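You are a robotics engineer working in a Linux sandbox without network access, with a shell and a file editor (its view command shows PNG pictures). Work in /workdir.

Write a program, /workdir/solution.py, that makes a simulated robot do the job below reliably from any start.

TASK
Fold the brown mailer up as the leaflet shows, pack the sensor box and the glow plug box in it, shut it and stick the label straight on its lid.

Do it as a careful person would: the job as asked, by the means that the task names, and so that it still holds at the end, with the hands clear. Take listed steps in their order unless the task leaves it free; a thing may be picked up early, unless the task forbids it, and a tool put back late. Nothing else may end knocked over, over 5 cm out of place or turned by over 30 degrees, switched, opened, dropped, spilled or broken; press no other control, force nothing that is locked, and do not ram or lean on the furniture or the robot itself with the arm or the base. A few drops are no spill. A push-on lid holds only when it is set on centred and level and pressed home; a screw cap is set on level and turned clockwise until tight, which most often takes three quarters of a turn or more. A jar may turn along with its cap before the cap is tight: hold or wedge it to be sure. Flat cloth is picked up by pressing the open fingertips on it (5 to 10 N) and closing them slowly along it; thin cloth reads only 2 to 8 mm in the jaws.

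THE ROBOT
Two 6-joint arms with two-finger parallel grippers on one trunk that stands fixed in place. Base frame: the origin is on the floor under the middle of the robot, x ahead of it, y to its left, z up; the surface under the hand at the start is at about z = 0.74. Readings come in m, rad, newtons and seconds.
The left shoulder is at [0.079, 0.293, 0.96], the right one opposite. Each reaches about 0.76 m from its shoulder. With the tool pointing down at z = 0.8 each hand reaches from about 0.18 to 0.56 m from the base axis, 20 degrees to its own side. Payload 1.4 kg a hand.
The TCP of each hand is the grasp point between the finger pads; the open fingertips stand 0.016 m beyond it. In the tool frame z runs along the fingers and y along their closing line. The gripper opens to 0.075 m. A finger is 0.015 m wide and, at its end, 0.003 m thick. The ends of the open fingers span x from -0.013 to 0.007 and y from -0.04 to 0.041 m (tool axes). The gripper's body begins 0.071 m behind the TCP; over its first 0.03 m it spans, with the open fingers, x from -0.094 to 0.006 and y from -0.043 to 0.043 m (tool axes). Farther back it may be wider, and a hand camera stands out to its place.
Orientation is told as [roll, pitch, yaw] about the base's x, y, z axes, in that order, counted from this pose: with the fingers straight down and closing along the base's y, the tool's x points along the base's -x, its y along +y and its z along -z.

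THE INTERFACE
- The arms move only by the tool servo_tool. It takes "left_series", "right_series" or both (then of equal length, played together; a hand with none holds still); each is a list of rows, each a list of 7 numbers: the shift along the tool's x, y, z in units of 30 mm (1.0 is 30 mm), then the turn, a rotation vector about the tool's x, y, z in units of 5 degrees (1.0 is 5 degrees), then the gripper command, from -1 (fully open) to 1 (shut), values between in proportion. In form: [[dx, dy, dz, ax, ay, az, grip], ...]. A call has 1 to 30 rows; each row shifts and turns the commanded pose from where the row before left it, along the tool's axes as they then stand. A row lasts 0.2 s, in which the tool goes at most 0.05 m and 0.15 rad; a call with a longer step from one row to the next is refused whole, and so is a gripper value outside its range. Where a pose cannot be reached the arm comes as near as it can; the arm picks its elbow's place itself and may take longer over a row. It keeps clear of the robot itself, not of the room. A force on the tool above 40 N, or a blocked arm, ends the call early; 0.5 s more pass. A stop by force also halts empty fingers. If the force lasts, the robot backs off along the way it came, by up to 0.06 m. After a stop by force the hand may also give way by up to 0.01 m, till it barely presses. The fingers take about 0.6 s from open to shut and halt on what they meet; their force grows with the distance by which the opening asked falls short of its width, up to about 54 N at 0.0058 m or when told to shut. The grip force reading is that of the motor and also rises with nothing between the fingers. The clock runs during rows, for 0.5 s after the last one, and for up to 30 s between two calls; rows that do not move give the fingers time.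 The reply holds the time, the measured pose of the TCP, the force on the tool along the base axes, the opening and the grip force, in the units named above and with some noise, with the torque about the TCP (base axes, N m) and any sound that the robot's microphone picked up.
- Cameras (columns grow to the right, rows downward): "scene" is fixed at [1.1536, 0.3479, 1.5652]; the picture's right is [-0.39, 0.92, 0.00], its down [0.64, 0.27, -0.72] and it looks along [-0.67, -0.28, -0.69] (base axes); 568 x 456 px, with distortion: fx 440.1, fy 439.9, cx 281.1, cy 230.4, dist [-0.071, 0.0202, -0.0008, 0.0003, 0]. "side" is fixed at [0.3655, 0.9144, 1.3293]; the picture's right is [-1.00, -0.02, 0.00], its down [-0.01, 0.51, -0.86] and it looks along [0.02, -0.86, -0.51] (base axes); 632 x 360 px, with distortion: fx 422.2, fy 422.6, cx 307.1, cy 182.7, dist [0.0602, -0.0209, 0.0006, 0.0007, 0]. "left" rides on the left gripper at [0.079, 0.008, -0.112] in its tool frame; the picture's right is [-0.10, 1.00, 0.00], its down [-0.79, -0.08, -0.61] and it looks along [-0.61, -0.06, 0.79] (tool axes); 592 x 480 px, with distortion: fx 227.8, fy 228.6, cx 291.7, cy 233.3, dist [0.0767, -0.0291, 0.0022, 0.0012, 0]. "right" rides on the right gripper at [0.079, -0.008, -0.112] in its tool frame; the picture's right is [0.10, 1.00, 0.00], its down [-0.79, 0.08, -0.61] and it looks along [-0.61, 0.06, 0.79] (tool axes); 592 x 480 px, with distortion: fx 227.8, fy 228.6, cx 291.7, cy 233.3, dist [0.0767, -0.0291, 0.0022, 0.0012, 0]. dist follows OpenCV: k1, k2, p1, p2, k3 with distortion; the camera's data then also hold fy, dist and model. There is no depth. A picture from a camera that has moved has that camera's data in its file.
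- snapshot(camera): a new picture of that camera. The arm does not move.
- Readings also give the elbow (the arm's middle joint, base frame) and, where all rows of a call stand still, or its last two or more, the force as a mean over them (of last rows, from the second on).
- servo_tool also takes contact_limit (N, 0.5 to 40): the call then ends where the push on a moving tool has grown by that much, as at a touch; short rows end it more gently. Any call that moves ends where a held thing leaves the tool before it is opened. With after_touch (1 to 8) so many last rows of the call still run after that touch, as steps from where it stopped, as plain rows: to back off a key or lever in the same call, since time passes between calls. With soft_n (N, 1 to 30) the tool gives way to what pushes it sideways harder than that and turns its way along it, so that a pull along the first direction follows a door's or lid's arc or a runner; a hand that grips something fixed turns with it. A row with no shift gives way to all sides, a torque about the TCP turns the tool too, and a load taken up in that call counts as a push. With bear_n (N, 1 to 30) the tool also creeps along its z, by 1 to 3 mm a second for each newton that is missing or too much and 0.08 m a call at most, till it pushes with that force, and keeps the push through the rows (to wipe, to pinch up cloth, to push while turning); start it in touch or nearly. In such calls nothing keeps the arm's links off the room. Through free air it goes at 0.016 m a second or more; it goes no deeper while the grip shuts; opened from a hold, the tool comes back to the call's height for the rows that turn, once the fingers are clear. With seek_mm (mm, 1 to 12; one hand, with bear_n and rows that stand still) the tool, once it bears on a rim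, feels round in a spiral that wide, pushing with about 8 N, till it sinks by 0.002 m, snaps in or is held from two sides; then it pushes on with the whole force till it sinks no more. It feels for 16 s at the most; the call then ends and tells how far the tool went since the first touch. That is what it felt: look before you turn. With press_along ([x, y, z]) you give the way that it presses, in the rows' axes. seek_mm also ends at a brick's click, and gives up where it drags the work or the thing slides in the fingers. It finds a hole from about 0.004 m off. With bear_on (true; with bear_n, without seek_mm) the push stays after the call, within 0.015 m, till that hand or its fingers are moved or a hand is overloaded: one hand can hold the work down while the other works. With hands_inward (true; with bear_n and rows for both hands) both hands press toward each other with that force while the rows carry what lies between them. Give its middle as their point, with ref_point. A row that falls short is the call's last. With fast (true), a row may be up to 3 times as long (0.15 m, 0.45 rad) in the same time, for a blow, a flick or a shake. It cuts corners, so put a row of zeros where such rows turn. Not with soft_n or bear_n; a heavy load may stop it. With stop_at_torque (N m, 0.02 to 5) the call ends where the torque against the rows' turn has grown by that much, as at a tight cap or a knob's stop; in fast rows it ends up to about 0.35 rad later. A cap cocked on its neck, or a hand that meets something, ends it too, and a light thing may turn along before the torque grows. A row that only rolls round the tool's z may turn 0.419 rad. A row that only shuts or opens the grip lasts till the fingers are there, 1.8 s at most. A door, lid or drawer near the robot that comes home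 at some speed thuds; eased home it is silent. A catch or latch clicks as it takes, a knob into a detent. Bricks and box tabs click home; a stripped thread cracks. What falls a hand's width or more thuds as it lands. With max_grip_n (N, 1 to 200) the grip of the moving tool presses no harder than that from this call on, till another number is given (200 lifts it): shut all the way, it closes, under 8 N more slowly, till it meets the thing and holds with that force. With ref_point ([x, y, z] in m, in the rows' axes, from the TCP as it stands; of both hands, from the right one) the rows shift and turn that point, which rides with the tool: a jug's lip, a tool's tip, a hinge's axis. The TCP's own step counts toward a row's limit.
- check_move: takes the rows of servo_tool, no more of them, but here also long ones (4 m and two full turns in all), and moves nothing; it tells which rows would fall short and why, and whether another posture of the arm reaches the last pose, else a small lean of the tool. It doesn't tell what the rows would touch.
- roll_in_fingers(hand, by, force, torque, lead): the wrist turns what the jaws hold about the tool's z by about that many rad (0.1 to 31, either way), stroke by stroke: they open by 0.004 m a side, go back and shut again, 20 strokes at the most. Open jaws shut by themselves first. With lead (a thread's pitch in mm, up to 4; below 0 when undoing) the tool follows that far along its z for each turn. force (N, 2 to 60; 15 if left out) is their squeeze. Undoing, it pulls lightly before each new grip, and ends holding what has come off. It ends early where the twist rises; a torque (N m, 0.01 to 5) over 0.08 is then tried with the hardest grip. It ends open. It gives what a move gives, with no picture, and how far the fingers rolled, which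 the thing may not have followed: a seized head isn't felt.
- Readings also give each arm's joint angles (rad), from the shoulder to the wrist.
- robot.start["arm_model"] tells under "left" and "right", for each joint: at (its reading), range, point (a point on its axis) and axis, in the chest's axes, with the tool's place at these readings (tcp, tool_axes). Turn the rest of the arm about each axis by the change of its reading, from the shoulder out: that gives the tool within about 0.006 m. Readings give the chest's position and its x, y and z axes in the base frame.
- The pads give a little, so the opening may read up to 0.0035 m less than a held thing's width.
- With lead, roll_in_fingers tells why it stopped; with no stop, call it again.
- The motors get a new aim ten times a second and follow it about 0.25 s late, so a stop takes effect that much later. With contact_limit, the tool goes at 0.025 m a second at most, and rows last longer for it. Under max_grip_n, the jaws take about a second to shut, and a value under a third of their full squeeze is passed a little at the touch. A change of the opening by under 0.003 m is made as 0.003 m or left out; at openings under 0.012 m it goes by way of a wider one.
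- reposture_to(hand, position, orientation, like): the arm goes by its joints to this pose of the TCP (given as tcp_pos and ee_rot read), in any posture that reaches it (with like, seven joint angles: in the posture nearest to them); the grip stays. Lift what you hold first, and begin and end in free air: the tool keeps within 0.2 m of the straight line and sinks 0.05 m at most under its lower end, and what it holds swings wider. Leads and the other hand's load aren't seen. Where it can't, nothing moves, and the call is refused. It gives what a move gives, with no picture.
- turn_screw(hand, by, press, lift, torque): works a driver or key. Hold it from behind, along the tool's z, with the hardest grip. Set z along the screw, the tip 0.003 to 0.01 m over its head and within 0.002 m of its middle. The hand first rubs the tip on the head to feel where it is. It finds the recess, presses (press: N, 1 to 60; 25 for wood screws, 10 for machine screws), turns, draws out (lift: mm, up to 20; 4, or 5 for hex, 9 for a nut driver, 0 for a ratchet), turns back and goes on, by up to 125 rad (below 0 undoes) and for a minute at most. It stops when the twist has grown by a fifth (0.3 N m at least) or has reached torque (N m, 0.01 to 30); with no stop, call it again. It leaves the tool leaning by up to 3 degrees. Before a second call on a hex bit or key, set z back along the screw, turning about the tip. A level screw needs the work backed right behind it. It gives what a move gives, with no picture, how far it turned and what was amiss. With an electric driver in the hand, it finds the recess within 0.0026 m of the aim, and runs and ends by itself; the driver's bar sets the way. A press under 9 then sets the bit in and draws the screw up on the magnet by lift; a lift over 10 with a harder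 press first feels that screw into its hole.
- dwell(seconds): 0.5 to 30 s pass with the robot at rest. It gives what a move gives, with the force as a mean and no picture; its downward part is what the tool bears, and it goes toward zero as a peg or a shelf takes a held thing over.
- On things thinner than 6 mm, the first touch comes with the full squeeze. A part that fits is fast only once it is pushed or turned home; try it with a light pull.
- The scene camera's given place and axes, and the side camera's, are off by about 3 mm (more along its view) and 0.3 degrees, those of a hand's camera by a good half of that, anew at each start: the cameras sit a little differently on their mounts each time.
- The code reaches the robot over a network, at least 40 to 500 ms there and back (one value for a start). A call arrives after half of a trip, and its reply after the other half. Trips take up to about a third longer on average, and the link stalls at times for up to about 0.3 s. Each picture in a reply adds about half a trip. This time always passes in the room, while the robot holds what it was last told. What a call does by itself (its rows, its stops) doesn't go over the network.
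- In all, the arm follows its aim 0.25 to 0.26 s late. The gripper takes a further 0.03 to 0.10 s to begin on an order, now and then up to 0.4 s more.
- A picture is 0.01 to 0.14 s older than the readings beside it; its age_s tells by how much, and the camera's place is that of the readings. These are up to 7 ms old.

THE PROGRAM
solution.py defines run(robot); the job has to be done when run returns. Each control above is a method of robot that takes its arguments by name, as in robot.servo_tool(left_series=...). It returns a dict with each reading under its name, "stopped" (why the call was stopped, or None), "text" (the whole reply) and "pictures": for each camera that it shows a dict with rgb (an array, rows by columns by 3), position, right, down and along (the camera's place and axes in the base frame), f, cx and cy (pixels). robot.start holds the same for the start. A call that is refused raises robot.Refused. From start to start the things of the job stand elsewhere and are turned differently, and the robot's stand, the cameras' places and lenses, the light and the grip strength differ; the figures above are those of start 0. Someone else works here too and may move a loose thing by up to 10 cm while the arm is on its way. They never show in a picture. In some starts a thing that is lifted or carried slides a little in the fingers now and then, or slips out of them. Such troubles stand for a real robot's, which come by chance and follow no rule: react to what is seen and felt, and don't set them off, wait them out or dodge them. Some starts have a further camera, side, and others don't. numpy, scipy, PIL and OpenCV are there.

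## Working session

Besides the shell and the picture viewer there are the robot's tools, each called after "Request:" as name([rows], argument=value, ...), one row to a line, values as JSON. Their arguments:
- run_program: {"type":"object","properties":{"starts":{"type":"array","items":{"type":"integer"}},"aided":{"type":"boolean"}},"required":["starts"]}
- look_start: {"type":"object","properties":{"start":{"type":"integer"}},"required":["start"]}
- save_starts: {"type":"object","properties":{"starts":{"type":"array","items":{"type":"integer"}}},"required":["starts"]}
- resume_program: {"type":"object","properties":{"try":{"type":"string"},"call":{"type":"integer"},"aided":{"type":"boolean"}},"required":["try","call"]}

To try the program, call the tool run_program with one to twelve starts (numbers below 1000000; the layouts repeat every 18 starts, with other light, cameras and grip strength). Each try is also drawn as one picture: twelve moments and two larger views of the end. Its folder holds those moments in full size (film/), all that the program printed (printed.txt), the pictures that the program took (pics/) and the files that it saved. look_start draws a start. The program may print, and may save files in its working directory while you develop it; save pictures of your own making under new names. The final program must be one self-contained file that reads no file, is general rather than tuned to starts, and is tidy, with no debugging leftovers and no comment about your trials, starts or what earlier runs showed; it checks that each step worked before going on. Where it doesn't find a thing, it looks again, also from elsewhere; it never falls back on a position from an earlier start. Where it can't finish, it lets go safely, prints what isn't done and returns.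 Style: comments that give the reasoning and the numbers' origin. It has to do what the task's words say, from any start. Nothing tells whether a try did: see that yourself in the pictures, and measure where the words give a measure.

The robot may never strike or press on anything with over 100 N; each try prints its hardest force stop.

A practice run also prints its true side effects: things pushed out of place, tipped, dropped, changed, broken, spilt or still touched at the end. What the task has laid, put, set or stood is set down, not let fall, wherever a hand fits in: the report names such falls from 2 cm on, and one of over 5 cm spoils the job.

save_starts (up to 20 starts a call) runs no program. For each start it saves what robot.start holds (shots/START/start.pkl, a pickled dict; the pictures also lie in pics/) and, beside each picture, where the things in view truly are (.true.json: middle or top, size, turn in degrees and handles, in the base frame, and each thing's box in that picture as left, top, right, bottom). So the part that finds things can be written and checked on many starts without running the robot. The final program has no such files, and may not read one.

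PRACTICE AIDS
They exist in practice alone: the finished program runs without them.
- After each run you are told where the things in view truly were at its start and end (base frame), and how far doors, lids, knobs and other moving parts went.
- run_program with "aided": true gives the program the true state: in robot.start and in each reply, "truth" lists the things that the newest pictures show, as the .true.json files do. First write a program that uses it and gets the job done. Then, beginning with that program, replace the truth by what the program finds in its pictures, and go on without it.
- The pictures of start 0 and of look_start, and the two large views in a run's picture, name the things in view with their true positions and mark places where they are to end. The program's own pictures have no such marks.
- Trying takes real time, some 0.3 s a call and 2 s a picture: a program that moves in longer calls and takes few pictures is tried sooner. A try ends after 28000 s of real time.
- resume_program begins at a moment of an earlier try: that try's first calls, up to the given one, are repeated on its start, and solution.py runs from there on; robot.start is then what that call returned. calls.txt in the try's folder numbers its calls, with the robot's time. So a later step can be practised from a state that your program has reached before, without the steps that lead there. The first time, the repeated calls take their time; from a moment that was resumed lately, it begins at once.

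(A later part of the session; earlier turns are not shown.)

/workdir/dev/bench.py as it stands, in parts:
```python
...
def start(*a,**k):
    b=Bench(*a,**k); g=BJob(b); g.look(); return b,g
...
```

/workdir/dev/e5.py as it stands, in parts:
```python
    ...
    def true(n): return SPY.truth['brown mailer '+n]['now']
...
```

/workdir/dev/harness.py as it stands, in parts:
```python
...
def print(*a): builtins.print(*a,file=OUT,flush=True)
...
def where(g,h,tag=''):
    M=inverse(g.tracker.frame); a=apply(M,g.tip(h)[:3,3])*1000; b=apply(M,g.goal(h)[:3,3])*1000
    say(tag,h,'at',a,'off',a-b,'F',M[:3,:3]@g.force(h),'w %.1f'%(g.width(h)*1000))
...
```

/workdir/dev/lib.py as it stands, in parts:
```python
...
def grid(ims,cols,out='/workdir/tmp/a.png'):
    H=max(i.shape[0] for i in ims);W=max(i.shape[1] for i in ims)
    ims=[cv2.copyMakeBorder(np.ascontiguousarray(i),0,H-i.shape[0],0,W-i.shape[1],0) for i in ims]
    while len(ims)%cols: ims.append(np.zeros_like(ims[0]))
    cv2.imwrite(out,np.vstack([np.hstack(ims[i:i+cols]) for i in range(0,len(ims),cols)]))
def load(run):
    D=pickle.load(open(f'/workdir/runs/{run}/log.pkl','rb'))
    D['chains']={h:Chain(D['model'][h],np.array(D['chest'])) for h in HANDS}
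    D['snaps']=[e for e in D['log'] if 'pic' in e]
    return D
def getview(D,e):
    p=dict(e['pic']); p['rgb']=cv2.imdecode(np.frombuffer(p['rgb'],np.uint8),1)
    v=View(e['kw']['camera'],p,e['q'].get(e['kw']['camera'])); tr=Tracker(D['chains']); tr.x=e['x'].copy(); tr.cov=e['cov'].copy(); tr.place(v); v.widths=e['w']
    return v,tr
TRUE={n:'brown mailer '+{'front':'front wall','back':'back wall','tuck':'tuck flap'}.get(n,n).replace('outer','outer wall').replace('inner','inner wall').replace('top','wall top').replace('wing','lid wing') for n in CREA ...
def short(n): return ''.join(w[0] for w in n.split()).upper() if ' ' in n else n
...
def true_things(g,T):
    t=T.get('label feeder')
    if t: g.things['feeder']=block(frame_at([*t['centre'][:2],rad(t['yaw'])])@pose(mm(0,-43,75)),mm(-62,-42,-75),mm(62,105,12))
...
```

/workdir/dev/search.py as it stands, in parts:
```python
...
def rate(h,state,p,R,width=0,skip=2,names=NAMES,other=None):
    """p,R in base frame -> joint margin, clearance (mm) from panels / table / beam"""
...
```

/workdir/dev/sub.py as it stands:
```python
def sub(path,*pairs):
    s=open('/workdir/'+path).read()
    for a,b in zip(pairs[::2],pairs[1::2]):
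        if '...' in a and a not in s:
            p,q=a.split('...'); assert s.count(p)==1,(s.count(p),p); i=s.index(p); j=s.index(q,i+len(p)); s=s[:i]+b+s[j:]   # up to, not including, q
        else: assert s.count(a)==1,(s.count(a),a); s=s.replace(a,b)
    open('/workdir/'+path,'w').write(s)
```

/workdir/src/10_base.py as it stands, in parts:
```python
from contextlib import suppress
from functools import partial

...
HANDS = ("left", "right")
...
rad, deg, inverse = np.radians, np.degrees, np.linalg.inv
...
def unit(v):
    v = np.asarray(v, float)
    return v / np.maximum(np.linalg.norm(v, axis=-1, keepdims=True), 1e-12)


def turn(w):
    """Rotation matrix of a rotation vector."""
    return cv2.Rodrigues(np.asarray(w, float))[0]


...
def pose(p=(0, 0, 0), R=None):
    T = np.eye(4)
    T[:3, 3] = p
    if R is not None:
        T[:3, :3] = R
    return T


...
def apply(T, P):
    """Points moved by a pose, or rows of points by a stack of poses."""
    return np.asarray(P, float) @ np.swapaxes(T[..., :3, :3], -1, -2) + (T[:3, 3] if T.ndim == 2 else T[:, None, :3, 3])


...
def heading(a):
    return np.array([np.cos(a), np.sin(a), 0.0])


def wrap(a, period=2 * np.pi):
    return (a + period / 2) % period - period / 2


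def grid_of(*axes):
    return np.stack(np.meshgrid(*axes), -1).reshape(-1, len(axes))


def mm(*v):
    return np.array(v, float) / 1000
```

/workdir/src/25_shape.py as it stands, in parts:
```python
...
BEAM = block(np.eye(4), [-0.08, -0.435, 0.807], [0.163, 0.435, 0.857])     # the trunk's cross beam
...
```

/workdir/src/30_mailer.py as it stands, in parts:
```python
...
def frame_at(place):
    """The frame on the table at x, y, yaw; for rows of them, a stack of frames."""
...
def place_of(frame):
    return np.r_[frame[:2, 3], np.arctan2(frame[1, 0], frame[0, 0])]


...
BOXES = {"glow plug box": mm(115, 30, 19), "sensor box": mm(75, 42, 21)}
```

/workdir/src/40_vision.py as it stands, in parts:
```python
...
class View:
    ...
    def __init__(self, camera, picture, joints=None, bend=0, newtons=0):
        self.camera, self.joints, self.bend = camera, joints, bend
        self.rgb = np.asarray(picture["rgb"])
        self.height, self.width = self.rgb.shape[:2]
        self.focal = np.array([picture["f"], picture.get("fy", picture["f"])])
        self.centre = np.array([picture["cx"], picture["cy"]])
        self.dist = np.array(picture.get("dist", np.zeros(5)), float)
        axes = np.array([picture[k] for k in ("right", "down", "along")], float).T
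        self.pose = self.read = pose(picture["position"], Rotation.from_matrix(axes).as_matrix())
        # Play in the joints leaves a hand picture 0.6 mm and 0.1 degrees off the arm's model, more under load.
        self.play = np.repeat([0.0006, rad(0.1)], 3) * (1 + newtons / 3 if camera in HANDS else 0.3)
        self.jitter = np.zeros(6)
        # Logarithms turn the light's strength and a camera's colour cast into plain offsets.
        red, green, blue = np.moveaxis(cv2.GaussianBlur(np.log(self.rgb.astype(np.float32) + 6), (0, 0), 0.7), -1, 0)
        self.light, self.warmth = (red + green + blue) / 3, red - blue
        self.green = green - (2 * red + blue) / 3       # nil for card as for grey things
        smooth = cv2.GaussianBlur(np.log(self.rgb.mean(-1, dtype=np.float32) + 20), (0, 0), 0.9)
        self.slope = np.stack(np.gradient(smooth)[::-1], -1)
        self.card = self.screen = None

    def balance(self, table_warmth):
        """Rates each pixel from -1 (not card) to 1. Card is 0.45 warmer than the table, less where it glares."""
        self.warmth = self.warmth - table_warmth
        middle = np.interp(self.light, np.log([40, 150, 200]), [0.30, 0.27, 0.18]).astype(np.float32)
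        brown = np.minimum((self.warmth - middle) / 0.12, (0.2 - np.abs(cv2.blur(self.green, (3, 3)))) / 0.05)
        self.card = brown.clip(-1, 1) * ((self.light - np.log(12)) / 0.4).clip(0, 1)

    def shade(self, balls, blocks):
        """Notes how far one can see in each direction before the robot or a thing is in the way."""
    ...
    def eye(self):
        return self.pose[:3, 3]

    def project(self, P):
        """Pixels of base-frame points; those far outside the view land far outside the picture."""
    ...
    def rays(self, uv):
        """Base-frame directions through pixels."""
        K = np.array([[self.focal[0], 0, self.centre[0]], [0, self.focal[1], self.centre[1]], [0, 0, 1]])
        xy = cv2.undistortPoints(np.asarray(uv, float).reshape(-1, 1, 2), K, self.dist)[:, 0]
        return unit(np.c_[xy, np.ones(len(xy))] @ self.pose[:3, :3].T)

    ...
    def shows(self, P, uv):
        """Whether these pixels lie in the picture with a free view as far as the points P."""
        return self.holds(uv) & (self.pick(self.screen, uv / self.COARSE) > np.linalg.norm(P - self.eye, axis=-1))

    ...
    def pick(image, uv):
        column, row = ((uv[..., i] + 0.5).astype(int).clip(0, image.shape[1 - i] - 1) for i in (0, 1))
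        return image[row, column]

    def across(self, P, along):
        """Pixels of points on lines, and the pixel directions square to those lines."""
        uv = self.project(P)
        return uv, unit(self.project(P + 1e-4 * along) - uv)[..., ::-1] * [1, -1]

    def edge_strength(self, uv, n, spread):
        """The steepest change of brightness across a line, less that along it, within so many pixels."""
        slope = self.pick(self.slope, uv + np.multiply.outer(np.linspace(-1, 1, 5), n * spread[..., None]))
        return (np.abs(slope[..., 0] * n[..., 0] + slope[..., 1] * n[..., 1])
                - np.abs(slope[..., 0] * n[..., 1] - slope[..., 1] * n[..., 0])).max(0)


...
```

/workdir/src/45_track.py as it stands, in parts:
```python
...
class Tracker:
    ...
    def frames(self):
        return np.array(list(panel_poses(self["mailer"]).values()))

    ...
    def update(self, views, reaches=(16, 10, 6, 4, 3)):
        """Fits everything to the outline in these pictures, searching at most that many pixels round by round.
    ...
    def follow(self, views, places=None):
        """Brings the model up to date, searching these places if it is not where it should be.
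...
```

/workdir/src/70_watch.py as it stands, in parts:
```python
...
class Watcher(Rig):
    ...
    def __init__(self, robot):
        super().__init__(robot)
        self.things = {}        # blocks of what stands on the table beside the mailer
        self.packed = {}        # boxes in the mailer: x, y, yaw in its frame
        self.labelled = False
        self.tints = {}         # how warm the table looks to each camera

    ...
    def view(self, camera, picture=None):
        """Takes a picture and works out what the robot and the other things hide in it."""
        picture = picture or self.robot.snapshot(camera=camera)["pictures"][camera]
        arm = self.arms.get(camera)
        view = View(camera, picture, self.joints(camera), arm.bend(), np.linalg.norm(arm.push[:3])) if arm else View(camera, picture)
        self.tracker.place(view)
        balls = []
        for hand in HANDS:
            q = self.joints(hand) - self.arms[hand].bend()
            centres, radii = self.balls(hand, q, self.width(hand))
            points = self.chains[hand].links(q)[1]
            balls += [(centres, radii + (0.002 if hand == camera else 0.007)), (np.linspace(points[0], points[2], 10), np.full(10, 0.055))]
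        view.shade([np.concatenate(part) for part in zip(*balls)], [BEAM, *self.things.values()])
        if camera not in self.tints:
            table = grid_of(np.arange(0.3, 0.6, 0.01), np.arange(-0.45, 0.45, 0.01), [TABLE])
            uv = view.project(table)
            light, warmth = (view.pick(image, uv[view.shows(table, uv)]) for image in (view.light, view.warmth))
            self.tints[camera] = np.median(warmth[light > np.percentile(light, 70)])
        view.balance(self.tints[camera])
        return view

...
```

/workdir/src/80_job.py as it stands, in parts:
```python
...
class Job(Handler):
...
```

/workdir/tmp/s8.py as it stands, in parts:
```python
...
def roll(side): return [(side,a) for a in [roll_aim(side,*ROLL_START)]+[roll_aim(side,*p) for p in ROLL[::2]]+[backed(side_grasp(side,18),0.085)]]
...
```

View /workdir/tmp/a.png

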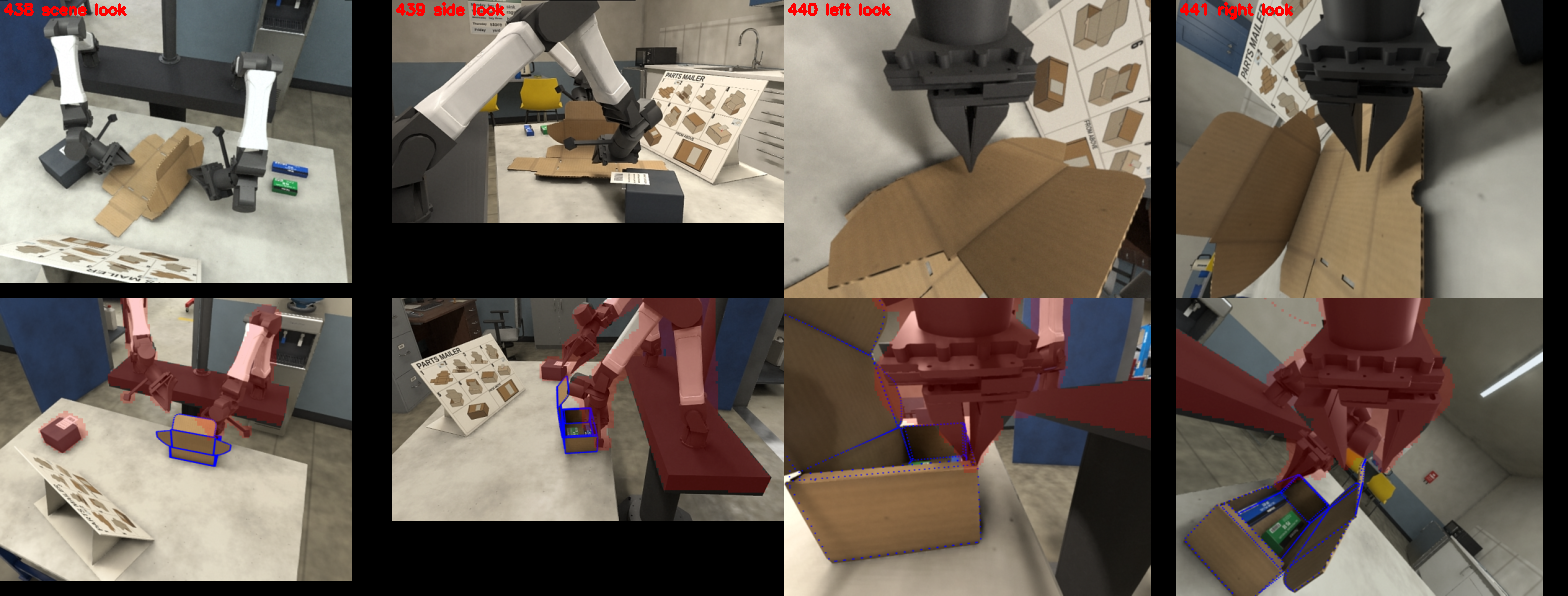

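```bash
cd /workdir && cat >> dev/lib.py <<'EOF'
class Shot:
    Refused=RuntimeError
    def __init__(s,st):
        s.start=pickle.load(open(f'/workdir/shots/{st}/start.pkl','rb')); s.T={}
        for f in glob.glob(f'/workdir/shots/{st}/pics/*.true.json'):
            d=json.load(open(f)); s.T.update({t['name']:t for t in (d if isinstance(d,list) else d.get('things') or d.get('truth'))})
def gaze(v,c,half,W,H=None,im=None):
    H=H or W; f=unit(c-v.eye); r=unit(np.cross(f,Z)); d=np.cross(f,r); g=np.stack(np.meshgrid(np.linspace(-1,1,W),np.linspace(-1,1,H)*H/W),-1)*half/np.linalg.norm(c-v.eye)
    uv=v.project(v.eye+f+g[...,:1]*r+g[...,1:]*d).astype('f4'); return cv2.remap(v.rgb[:,:,::-1].copy() if im is None else im,uv[...,0],uv[...,1],cv2.INTER_CUBIC)
EOF
cat > tmp/c3.py <<'EOF'
import sys; sys.path.insert(0,'/workdir/dev')
from lib import *
ims=[]
for st in range(18):
    r=Shot(st); g=Job(r); V={c:g.view(c,p) for c,p in r.start['pictures'].items()}
    for n,cs in(('glow plug box',('scene','left')),('sensor box',('scene','left')),('label',('scene','right'))):
        for c in cs: ims.append(gaze(V[c],np.array(r.T[n]['centre']),0.075 if n!='label' else 0.1,120,100))
    print(st,*[(n[:4],*np.round(r.T[n]['centre'][:2],2).tolist(),round(r.T[n]['yaw'])) for n in('glow plug box','sensor box','label')])
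grid(ims,12)
EOF
python3 tmp/c3.py | tr -d "(),'"
```

```text
0 glow 0.37 0.36 -57 sens 0.58 0.28 66 labe 0.5 -0.43 -101
1 glow 0.52 0.42 44 sens 0.39 0.44 142 labe 0.48 -0.33 -94
2 glow 0.5 0.13 -135 sens 0.38 0.26 -134 labe 0.33 -0.43 -103
3 glow 0.4 0.46 75 sens 0.51 0.55 140 labe 0.38 -0.27 -92
4 glow 0.44 0.28 -174 sens 0.34 0.43 -40 labe 0.37 -0.36 -97
5 glow 0.46 0.29 173 sens 0.43 0.48 -87 labe 0.4 -0.41 -106
6 glow 0.43 0.46 -153 sens 0.7 0.42 102 labe 0.42 -0.3 -55
7 glow 0.27 0.42 -67 sens 0.45 0.45 -117 labe 0.46 -0.19 -115
8 glow 0.36 0.38 -37 sens 0.4 0.23 -88 labe 0.24 -0.45 -70
9 glow 0.43 0.29 165 sens 0.36 0.41 86 labe 0.52 -0.3 -128
10 glow 0.36 0.12 -44 sens 0.28 0.24 53 labe 0.31 -0.5 -87
11 glow 0.45 0.34 -86 sens 0.4 0.47 146 labe 0.32 -0.33 -101
12 glow 0.58 0.42 -36 sens 0.49 0.31 -175 labe 0.52 -0.31 -56
13 glow 0.39 0.29 -3 sens 0.6 0.34 41 labe 0.5 -0.37 -68
14 glow 0.52 0.3 -65 sens 0.36 0.34 -100 labe 0.43 -0.22 -110
15 glow 0.31 0.38 -64 sens 0.58 0.22 -171 labe 0.42 -0.32 -85
16 glow 0.42 0.29 -31 sens 0.56 0.31 61 labe 0.32 -0.41 -119
17 glow 0.49 0.2 177 sens 0.28 0.33 -10 labe 0.32 -0.41 -89
```

View /workdir/tmp/a.png

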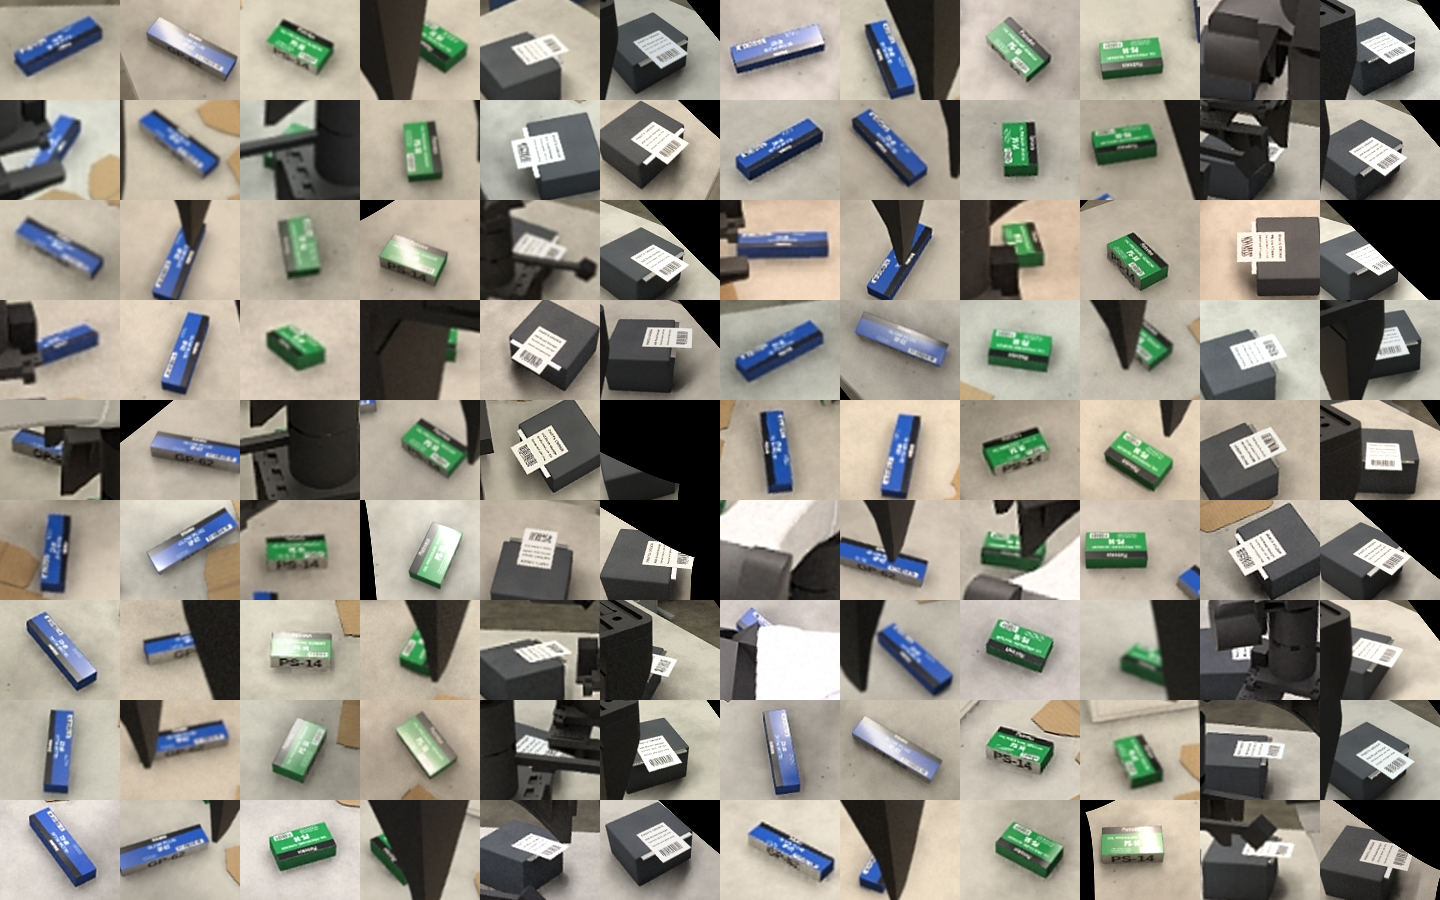

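```bash
cd /workdir && python3 - <<'EOF'
import sys; sys.path.insert(0,'/workdir/dev')
from lib import *
ims=[]
for run,f in(('060_start2',lambda n:n in(33,34,578,603,616,641) or n>845 and n<892),('060_start7',lambda n:1016<n<1035)):
    D=load(run)
    for e in D['snaps']:
        c=e['kw']['camera']
        if f(e['n']) and (c=='left' and e['n']<800 or c=='right'):
            v,tr=getview(D,e); im=cv2.resize(v.rgb[::-1,::-1,::-1],None,fx=.55,fy=.55,interpolation=cv2.INTER_AREA); cv2.putText(im,f"{e['n']} {c}",(3,14),0,0.5,(0,0,255),2); ims.append(im)
grid(ims,4)
EOF
```

```text
(no output)
```

View /workdir/tmp/a.png

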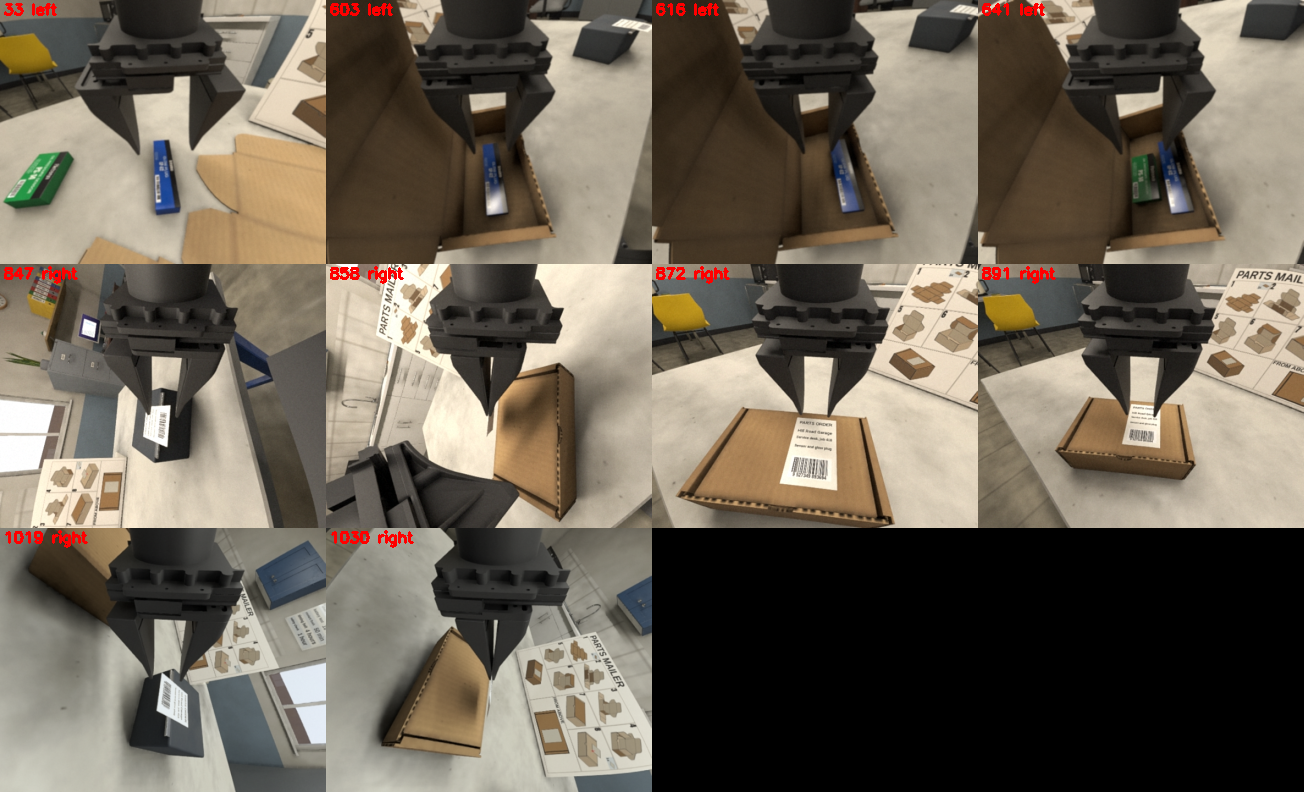

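```bash
cd /workdir && cat > src/47_things.py <<'EOF'


# ------------------------------------------------------------------ finding the other things
# Each rating runs from -1 to 1 over a picture whose light and warmth count from the table's.

def dark(view):
    return np.minimum((-view.light - 0.55) / 0.2, -view.card).clip(-1, 1)


def paper(view):
    return np.minimum((view.light + 0.6) / 0.2, -view.card).clip(-1, 1)


def printed(view):
    """The leaflet's drawings: pale brown patches close to white."""
    size = np.ones((15, 15), np.uint8) if view.camera in HANDS else np.ones((9, 9), np.uint8)
    return np.minimum(cv2.dilate(view.warmth, size) / 0.08 - 2, cv2.dilate(paper(view), size)).clip(-1, 1)


def carton(view, colour):
    """A box's colour, or less surely its black stripe; white print and glare say little against it."""
    return np.maximum(colour.clip(-0.5, 1), 0.5 * dark(view) - 0.2)


def blue(view):
    return carton(view, np.minimum(-view.warmth, -view.green - view.warmth * 2 / 3) / 0.15 - 1.7)


def green(view):
    return carton(view, np.minimum(view.green - view.warmth / 3, view.green + view.warmth * 2 / 3) / 0.08 - 1.3)


class Shape:
    """A block as the cameras know it: points that show its colour, and points along its edges."""

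    def __init__(self, size, rating, lean=0):
        self.size, self.rating = size, rating
        self.seat = pose(R=turn(Y * rad(lean))) @ pose(size[2] / 2 * Z)
        self.radius = np.linalg.norm(size[:2]) / 2
        self.body = grid_of(*[np.linspace(-0.4, 0.4, 5) * s if s > 0.025 else [0.3 * s] for s in size])
        edges = []
        for along, a, b in (np.roll(np.eye(3), i, 0) for i in range(3)):
            count = int(14 * (size @ along) / size.max())
            for t, i, j in grid_of((np.arange(count) + 0.5) / max(count, 1) - 0.5, [-1, 1], [-1, 1]):
                edges.append([size * (t * along + (i * a + j * b) / 2), along, i * a, j * b])
        self.points, self.along, *self.faces = np.swapaxes(edges, 0, 1)

    def block(self, frame):
        return block(frame, self.size * [-0.5, -0.5, 0], self.size * [0.5, 0.5, 1])

    def _colour(self, view, rating, frames):
        """The mean rating of the body's points, and the share of them that is in sight."""
        P = apply(frames, self.body)
        uv = view.project(P)
        seen = view.shows(P, uv)
        return np.array([(seen * view.pick(rating, uv)).mean(1), seen.mean(1)])

    def _edges(self, view, frames, tolerance):
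        P, to_eye = apply(frames, self.points), apply(inverse(frames), [view.eye]) - self.points
        uv, n = view.across(P, self.along @ np.swapaxes(frames[:, :3, :3], 1, 2))
        facing = np.any([(to_eye * face).sum(-1) > 0 for face in self.faces], 0)
        seen = (facing & view.shows(P, uv)) / facing.sum(1, keepdims=True)
        strength = view.edge_strength(uv, n, tolerance * view.focal[0] / np.linalg.norm(to_eye, axis=-1))
        return np.array([(seen * np.interp(strength, [0.005, 0.05, 0.4], [-0.3, 0.6, 1.3])).sum(1), seen.sum(1)])

    def find(self, views, places, ground=np.eye(4), steps=(0.006, 0.002, 0.0006)):
        """The block's frame if the pictures show it near one of these places; ground moves the table's plane."""
        ratings, around = [self.rating(view) for view in views], grid_of(*[[0, -1, 1, -2, 2, -3, 3]] * 3) / [1, 1, self.radius]

        def colour(places):
            return sum(self._colour(view, rating, ground @ frame_at(places) @ self.seat) for view, rating in zip(views, ratings))

        scores, best = colour(places)[0], (-np.inf, None)
        for _ in range(3):
            place = places[np.argmax(scores)]
            scores[np.linalg.norm((places - place) * [1, 1, self.radius], axis=1) < 4 * steps[0]] = -np.inf
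            for step in steps:
                near = place + step * around
                body, edges = colour(near), sum(self._edges(view, ground @ frame_at(near) @ self.seat, 0.6 * step) for view in views)
                i = np.argmax(0.5 * body[0] + edges[0])
                place = near[i]
            self.note = [*getattr(self, "note", []), np.r_[body[0, i] / (body[1, i] + 1e-9), edges[0, i] / (edges[1, i] + 1e-9), edges[1, i]]]
            if edges[1, i] > 0.6 and edges[0, i] > 0.3 * edges[1, i] and body[0, i] > 0.1 * body[1, i]:
                best = max(best, (0.5 * body[0, i] + edges[0, i], ground @ frame_at(place)), key=lambda found: found[0])
            if scores.max() <= 0:
                break
        return best[1]


SHAPES = {"glow plug box": Shape(BOXES["glow plug box"], blue), "sensor box": Shape(BOXES["sensor box"], green),
          "feeder": Shape(mm(120, 118, 75), dark), "label": Shape(mm(56, 80, 0), paper),
          "easel": Shape(mm(0, 420, 297), printed, lean=27)}
LABEL_ON_FEEDER = pose(mm(0, -43, 75))
# Where each is looked for: the part of the table within the arms' reach, and behind it for the leaflet.
HAUNTS = {name: grid_of(np.arange(0.22, 0.78, 0.016), np.arange(-0.2, 0.68, 0.016), rad(np.arange(0, 180, 20))) for name in BOXES}
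HAUNTS["feeder"] = grid_of(np.arange(0.24, 0.7, 0.02), np.arange(-0.64, -0.05, 0.02), rad(np.arange(0, 90, 15)))
HAUNTS["easel"] = grid_of(np.arange(0.55, 0.9, 0.02), np.arange(-0.4, 0.41, 0.025), rad(np.arange(-30, 31, 6)))
HAUNTS["mailer"] = grid_of(np.arange(0.2, 0.65, 0.04), np.arange(-0.26, 0.36, 0.04), rad(np.arange(-180, 180, 20)))
EOF
cat > tmp/e.py <<'EOF'
import sys; sys.path.insert(0,'/workdir/dev')
from sub import sub
sub('src/40_vision.py','    def balance(self, table_warmth):','    def balance(self, table_light, table_warmth):',
"/ 0.4).clip(0, 1)\n","/ 0.4).clip(0, 1)\n        self.light = self.light - table_light\n",
"self.card = self.screen = None","self.card = self.sight_lines = self.robot_screen = self.screen = None",
"    def shade(self, balls, blocks):...    @property\n    def eye",'''    def hide_robot(self, centres, radii):
        """Notes how far one can see in each direction before the robot is in the way."""
        cells = np.stack(np.meshgrid(*(np.arange(0, n + self.COARSE, self.COARSE) for n in (self.width, self.height))), -1)
        self.sight_lines = self.rays(cells).astype(np.float32).reshape(*cells.shape[:2], 3)
        centres = (centres - self.eye).astype(np.float32)
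        along = self.sight_lines @ centres.T
        inside = (radii ** 2 - (centres ** 2).sum(1)).astype(np.float32) + along ** 2
        entry = along - np.sqrt(np.abs(inside))
        self.robot_screen = np.where((inside > 0) & (entry > 0.02), entry, np.inf).min(-1)

    def hide(self, blocks):
        """The same with these things in the way as well."""
        self.screen = self.robot_screen
        for back, low, high in [BEAM, *blocks]:
            lines = np.moveaxis(self.sight_lines @ back[:3, :3].T + 1e-9, -1, 0)
            first, second = ((corner - apply(back, self.eye))[:, None, None] / lines for corner in (low, high))
            entry, out = reduce(np.maximum, np.minimum(first, second)), reduce(np.minimum, np.maximum(first, second))
            self.screen = np.where((0 < entry) & (entry < out), np.minimum(self.screen, entry), self.screen)

''')
sub('src/10_base.py','import partial','import partial, reduce')
sub('src/70_watch.py',"        view.shade([np.concatenate(part) for part in zip(*balls)], [BEAM, *self.things.values()])","        view.hide_robot(*(np.concatenate(part) for part in zip(*balls)))\n        view.hide(self.things.values())",
"            self.tints[camera] = np.median(warmth[light > np.percentile(light, 70)])\n        view.balance(self.tints[camera])","            lit = np.percentile(light, 70)\n            self.tints[camera] = lit, np.median(warmth[light >= lit])\n        view.balance(*self.tints[camera])","how warm the table","how bright and warm the table")
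EOF
python3 tmp/e.py
cat > tmp/c4.py <<'EOF'
import sys,time; sys.path.insert(0,'/workdir/dev')
from lib import *
np.set_printoptions(precision=1)
EAS={}
for st in map(int,sys.argv[2:]):
    r=Shot(st); g=Job(r); tr=g.tracker; t0=time.time(); P=r.start['pictures']; cams=[c for c in P if c!='side' or sys.argv[1]=='side']; V=[g.view(c,P[c]) for c in cams]
    f=tr.follow([v for v in V if v.camera not in HANDS],HAUNTS['mailer']); fs=[tr.update([v],(30,20,12,8,5,3,3)) for v in V if v.camera in HANDS]
    def err(F,t,per=np.pi): return '-' if F is None else '%.0f,%.0f,%.0f'%(*((F[:2,3]-t['centre'][:2])*1000),deg(wrap(place_of(F)[2]-rad(t['yaw']),per)))
    out=f'{st} {f:.2f} {fs[0]:.2f} {fs[1]:.2f} '+err(tr.frame,r.T['brown mailer'],2*np.pi); V=[g.view(c,P[c]) for c in cams]; ims=[]
    for n,tn in(('glow plug box',)*2,('sensor box',)*2,('feeder','label feeder'),('easel',0)):
        S=SHAPES[n]; S.note=[]; F=S.find(V,HAUNTS[n],**({'steps':(0.012,0.004,0.0015)} if n=='easel' else {})); b=max(S.note,key=lambda a:(a[0]/2+a[1])*a[2])
        out+=f' | {n[0]} '+(err(F,r.T[tn],np.pi/(1+(n=='feeder'))) if tn in r.T else '-' if F is None else '%.0f,%.0f,%.0f'%tuple(place_of(F)*[1e3,1e3,57.3]))+' (%.1f %.1f %.1f)'%tuple(b)
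    v=V[cams.index('scene')]; v=max(V,key=lambda v:0 if F is None else S._colour(v,printed(v),F[None]@S.seat)[0,0]); im=v.rgb[:,:,::-1].copy()
    if F is not None:
        for uv in v.project(apply(F@S.seat,S.points)): cv2.circle(im,tuple(uv.astype(int)),3,(0,0,255),-1)
    cv2.imwrite(f'/workdir/tmp/e{st}.png',cv2.resize(im,(236,190),interpolation=cv2.INTER_AREA))
    print(out,'%.0fs'%(time.time()-t0))
EOF
export OMP_NUM_THREADS=1 OPENBLAS_NUM_THREADS=1; (python3 tmp/c4.py no 0 1 2 3 4 5 6 7 8 > tmp/o1.txt 2>&1 & python3 tmp/c4.py no 9 10 11 12 13 14 15 16 17 > tmp/o2.txt 2>&1; wait); cat tmp/o1.txt tmp/o2.txt; python3 -c "
import sys; sys.path.insert(0,'/workdir/dev')
from lib import *
grid([cv2.imread(f'/workdir/tmp/e{i}.png') for i in range(18)],6)"
```

```text
0 0.99 0.96 0.94 -3,-2,-0 | g -3,-2,1 (0.4 0.6 2.0) | s -2,0,-1 (0.8 0.7 2.1) | f - (1.0 0.0 1.0) | e 746,-73,-19 (0.1 0.5 1.4) 3s
1 0.97 0.85 0.91 8,-2,1 | g 6,1,1 (0.5 0.7 2.8) | s 5,-2,0 (0.6 0.7 3.0) | f 533,-326,82 (0.6 0.3 2.2) | e 786,3,-2 (0.4 0.7 1.3) 3s
2 0.99 0.92 0.95 -1,2,0 | g -2,6,-1 (0.7 0.7 2.2) | s -4,4,1 (0.7 0.7 2.0) | f 374,-443,78 (0.1 0.5 2.1) | e 733,-138,-6 (0.3 0.5 1.3) 3s
3 0.98 0.88 0.96 6,-7,-0 | g 3,-6,2 (0.8 0.7 2.5) | s 5,-4,2 (0.9 0.7 2.6) | f - (0.7 0.2 1.8) | e 753,70,-0 (0.1 0.8 1.3) 3s
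4 0.98 0.96 0.96 2,-7,-1 | g 5,-5,1 (0.7 0.6 2.7) | s 7,-5,1 (0.1 0.7 2.2) | f - (0.7 -0.0 1.6) | e 764,143,-4 (0.3 0.6 1.3) 3s
5 0.98 0.98 0.95 2,2,-0 | g 2,2,1 (0.8 0.8 2.4) | s 1,3,-0 (0.9 0.8 2.0) | f 439,-419,73 (0.3 0.6 1.7) | e 709,23,4 (0.2 0.6 1.3) 3s
6 0.98 0.97 0.95 4,7,1 | g 3,8,1 (0.8 0.7 2.6) | s 4,12,-1 (0.6 0.4 1.9) | f 3,4,1 (0.4 0.5 2.5) | e 817,78,-2 (0.1 0.5 1.3) 3s
7 0.99 0.95 0.96 1,-2,1 | g -3,-1,1 (0.5 0.6 2.6) | s -1,-1,-1 (0.8 0.7 2.3) | f - (0.5 0.3 2.2) | e - (0.0 0.5 1.2) 3s
8 0.98 0.95 0.93 -1,1,0 | g -1,6,1 (0.5 0.7 1.4) | s -1,3,0 (0.8 0.8 1.9) | f 279,-435,22 (0.5 0.6 1.4) | e 641,-111,1 (0.3 0.5 1.3) 3s
9 0.93 0.95 0.95 -8,1,-1 | g -6,1,0 (0.8 0.8 3.0) | s -6,1,-0 (0.8 0.7 2.9) | f 543,-323,50 (0.4 0.4 2.6) | e 644,90,12 (0.4 0.6 1.4) 3s
10 0.95 0.98 0.98 -9,-7,-0 | g -10,-6,0 (0.5 0.8 2.6) | s -9,-6,-0 (0.5 0.7 2.0) | f 347,-501,93 (0.6 0.6 1.8) | e 621,-13,9 (0.2 0.6 1.7) 3s
11 0.98 0.94 0.95 -4,2,1 | g -4,3,0 (0.8 0.7 1.9) | s -5,5,4 (0.9 0.7 2.2) | f 358,-339,79 (0.2 0.6 2.0) | e 694,71,4 (0.3 0.6 1.3) 3s
12 0.98 0.93 0.96 -6,1,-0 | g -2,1,-0 (0.5 0.7 2.3) | s -7,1,1 (0.4 0.6 2.3) | f - (0.9 0.1 1.8) | e 754,223,-4 (0.4 0.5 1.3) 3s
13 0.99 0.90 0.97 4,-9,-0 | g 4,-5,1 (0.6 0.3 2.1) | s 3,-6,-0 (0.8 0.6 2.0) | f 551,-363,26 (0.5 0.4 1.4) | e - (0.5 -0.0 2.1) 3s
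14 0.95 0.92 0.95 -1,-5,0 | g -1,-2,1 (0.6 0.7 2.2) | s -2,-3,-1 (0.2 0.7 3.0) | f - (0.4 0.1 1.5) | e - (-0.1 0.5 1.3) 3s
15 0.98 0.96 0.98 -0,-1,-0 | g -0,-1,1 (0.1 0.7 2.6) | s 0,-2,1 (0.8 0.7 2.0) | f - (0.9 0.2 0.7) | e 713,75,2 (0.2 0.4 1.3) 3s
16 0.98 0.97 0.97 5,-6,-0 | g 5,-6,0 (0.6 0.7 3.0) | s 6,-4,1 (0.8 0.8 2.5) | f - (0.8 -0.1 1.0) | e - (-0.4 0.7 1.2) 3s
17 0.98 0.93 0.94 -7,-8,-0 | g -6,-7,0 (0.8 0.7 2.3) | s -5,-8,-0 (0.4 0.6 2.1) | f 347,-418,1 (0.7 0.6 1.6) | e - (0.0 0.5 1.5) 3s
```

View /workdir/tmp/a.png

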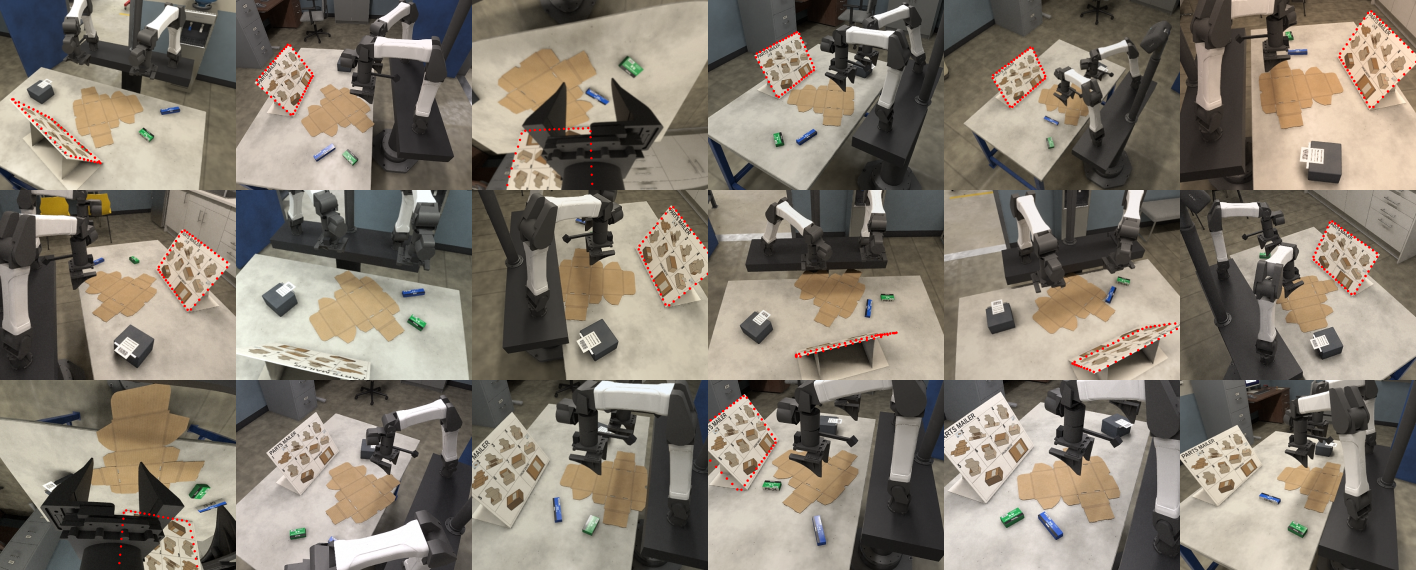

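```bash
cd /workdir && cat > tmp/e.py <<'EOF'
import sys; sys.path.insert(0,'/workdir/dev')
from sub import sub
sub('src/47_things.py',"size) / 0.08 - 2,","size) / 0.05 - 2,",
"    def _edges(self,",'''    def _beside(self, view, rating, frames):
        """How much of the same colour there is 2 cm from the block's foot, on the sides in sight."""
        out = np.repeat([X, -X, Y, -Y], 3, 0)
        foot = self.size * (out / 2 + np.cross(Z, out) * np.tile([[-0.4], [0], [0.4]], (4, 1))) + 0.02 * out
        P = apply(frames, foot)
        uv, facing = view.project(P), ((apply(inverse(frames), [view.eye]) - foot) * out).sum(-1) > 0
        return (facing * view.shows(P, uv) * view.pick(rating, uv).clip(0)).sum(1) / np.maximum(1, facing.sum(1))

    def _edges(self,''',
"        def colour(places):...        for _ in range(3):",'''        def rate(places, tolerance):
            frames = ground @ frame_at(places) @ self.seat
            return sum(self._colour(*pair, frames) for pair in zip(views, ratings)), sum(self._edges(view, frames, tolerance) for view in views)

        frames = ground @ frame_at(places) @ self.seat
        standing_out = sum(self._colour(*pair, frames)[0] - 1.3 * self._beside(*pair, frames) for pair in zip(views, ratings))
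        likely = np.argsort(-standing_out)[:800]
        places, scores = places[likely], 0.5 * standing_out[likely] + rate(places[likely], 1.3 * steps[0])[1][0]
        best = (-np.inf, None)
''',"colour(near), sum(self._edges(view, ground @ frame_at(near) @ self.seat, 0.6 * step) for view in views)","rate(near, 0.6 * step)")
sub('tmp/c4.py',"t0=time.time();","t0=time.time(); t=r.T['label']; r.T['label feeder']=dict(yaw=t['yaw'],centre=t['centre']+0.043*heading(rad(t['yaw']+90)));","f'{st} {f:.2f} {fs[0]:.2f} {fs[1]:.2f} '","f'{st} '")
EOF
python3 tmp/e.py
export OMP_NUM_THREADS=1 OPENBLAS_NUM_THREADS=1; (python3 tmp/c4.py no 0 1 2 3 4 5 6 7 8 > tmp/o1.txt 2>&1 & python3 tmp/c4.py no 9 10 11 12 13 14 15 16 17 > tmp/o2.txt 2>&1; wait); cat tmp/o1.txt tmp/o2.txt | sed 's/0\././g; s/([^)]*) | s/s/; s/([^)]*) | f/f/'
```

```text
0 -3,-2,-0 | g -3,-1,1 s -2,0,-1 f -2,-3,-2 (.2 .5 2.0) | e 746,-72,-19 (.7 .4 1.4) 4s
1 8,-2,1 | g 6,1,1 s 5,-1,1 f 13,3,-4 (.6 .3 2.2) | e 791,-1,-2 (.7 .6 1.3) 4s
2 -1,2,0 | g -2,6,-1 s -4,4,1 f 0,-1,1 (.1 .5 2.1) | e 732,-139,-5 (.5 .5 1.3) 4s
3 6,-7,-0 | g 3,-6,2 s 5,-4,2 f - (.6 .2 1.8) | e 753,63,0 (.6 .7 1.3) 4s
4 2,-7,-1 | g 5,-5,1 s 7,-5,1 f - (.0 .5 1.2) | e 764,143,-4 (.5 .6 1.3) 4s
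5 2,2,-0 | g 2,2,1 s 1,3,-0 f 2,2,-1 (.3 .6 1.7) | e 709,23,4 (.5 .6 1.3) 4s
6 4,7,1 | g 3,8,1 s 5,10,1 f - (.5 .2 1.3) | e 816,80,-0 (.5 .5 1.3) 4s
7 1,-2,1 | g -3,-1,1 s -1,-1,-1 f 4,-2,-1 (.5 .5 2.2) | e 706,74,3 (.3 .5 1.2) 4s
8 -1,1,0 | g -1,6,1 s -1,3,0 f -1,0,2 (.5 .6 1.4) | e 642,-110,1 (.5 .5 1.3) 4s
9 -8,1,-1 | g -6,1,0 s -6,1,0 f -7,-2,-2 (.4 .4 2.6) | e 641,92,12 (.6 .6 1.4) 4s
10 -9,-7,-0 | g -10,-6,1 s -10,-7,-0 f -9,-8,-0 (.6 .6 1.8) | e 621,-13,9 (.6 .6 1.7) 4s
11 -4,2,1 | g -4,3,0 s -5,5,4 f -5,1,-0 (.2 .6 2.0) | e 694,70,4 (.6 .6 1.3) 4s
12 -6,1,-0 | g -2,1,-0 s -7,1,1 f -10,1,2 (.7 .6 2.2) | e 754,223,-4 (.6 .5 1.3) 4s
13 4,-9,-0 | g 4,-5,1 s 2,-7,1 f 6,-8,4 (.5 .4 1.4) | e 757,-69,1 (.4 .5 1.8) 4s
14 -1,-5,0 | g -1,-2,1 s -2,-3,-1 f - (.4 .0 1.4) | e 682,219,2 (.2 .5 1.3) 4s
15 -0,-1,-0 | g -0,-1,1 s 0,-2,1 f 4,-2,5 (.3 .5 1.4) | e 714,47,4 (.3 .6 1.4) 4s
16 5,-6,-0 | g 5,-6,0 s 6,-5,0 f 6,-10,0 (.2 .5 1.3) | e 724,67,1 (.1 .6 1.2) 4s
17 -7,-8,-0 | g -6,-7,0 s -5,-8,-0 f -11,-9,-0 (.7 .6 1.6) | e 711,131,-1 (.3 .5 1.5) 4s
```

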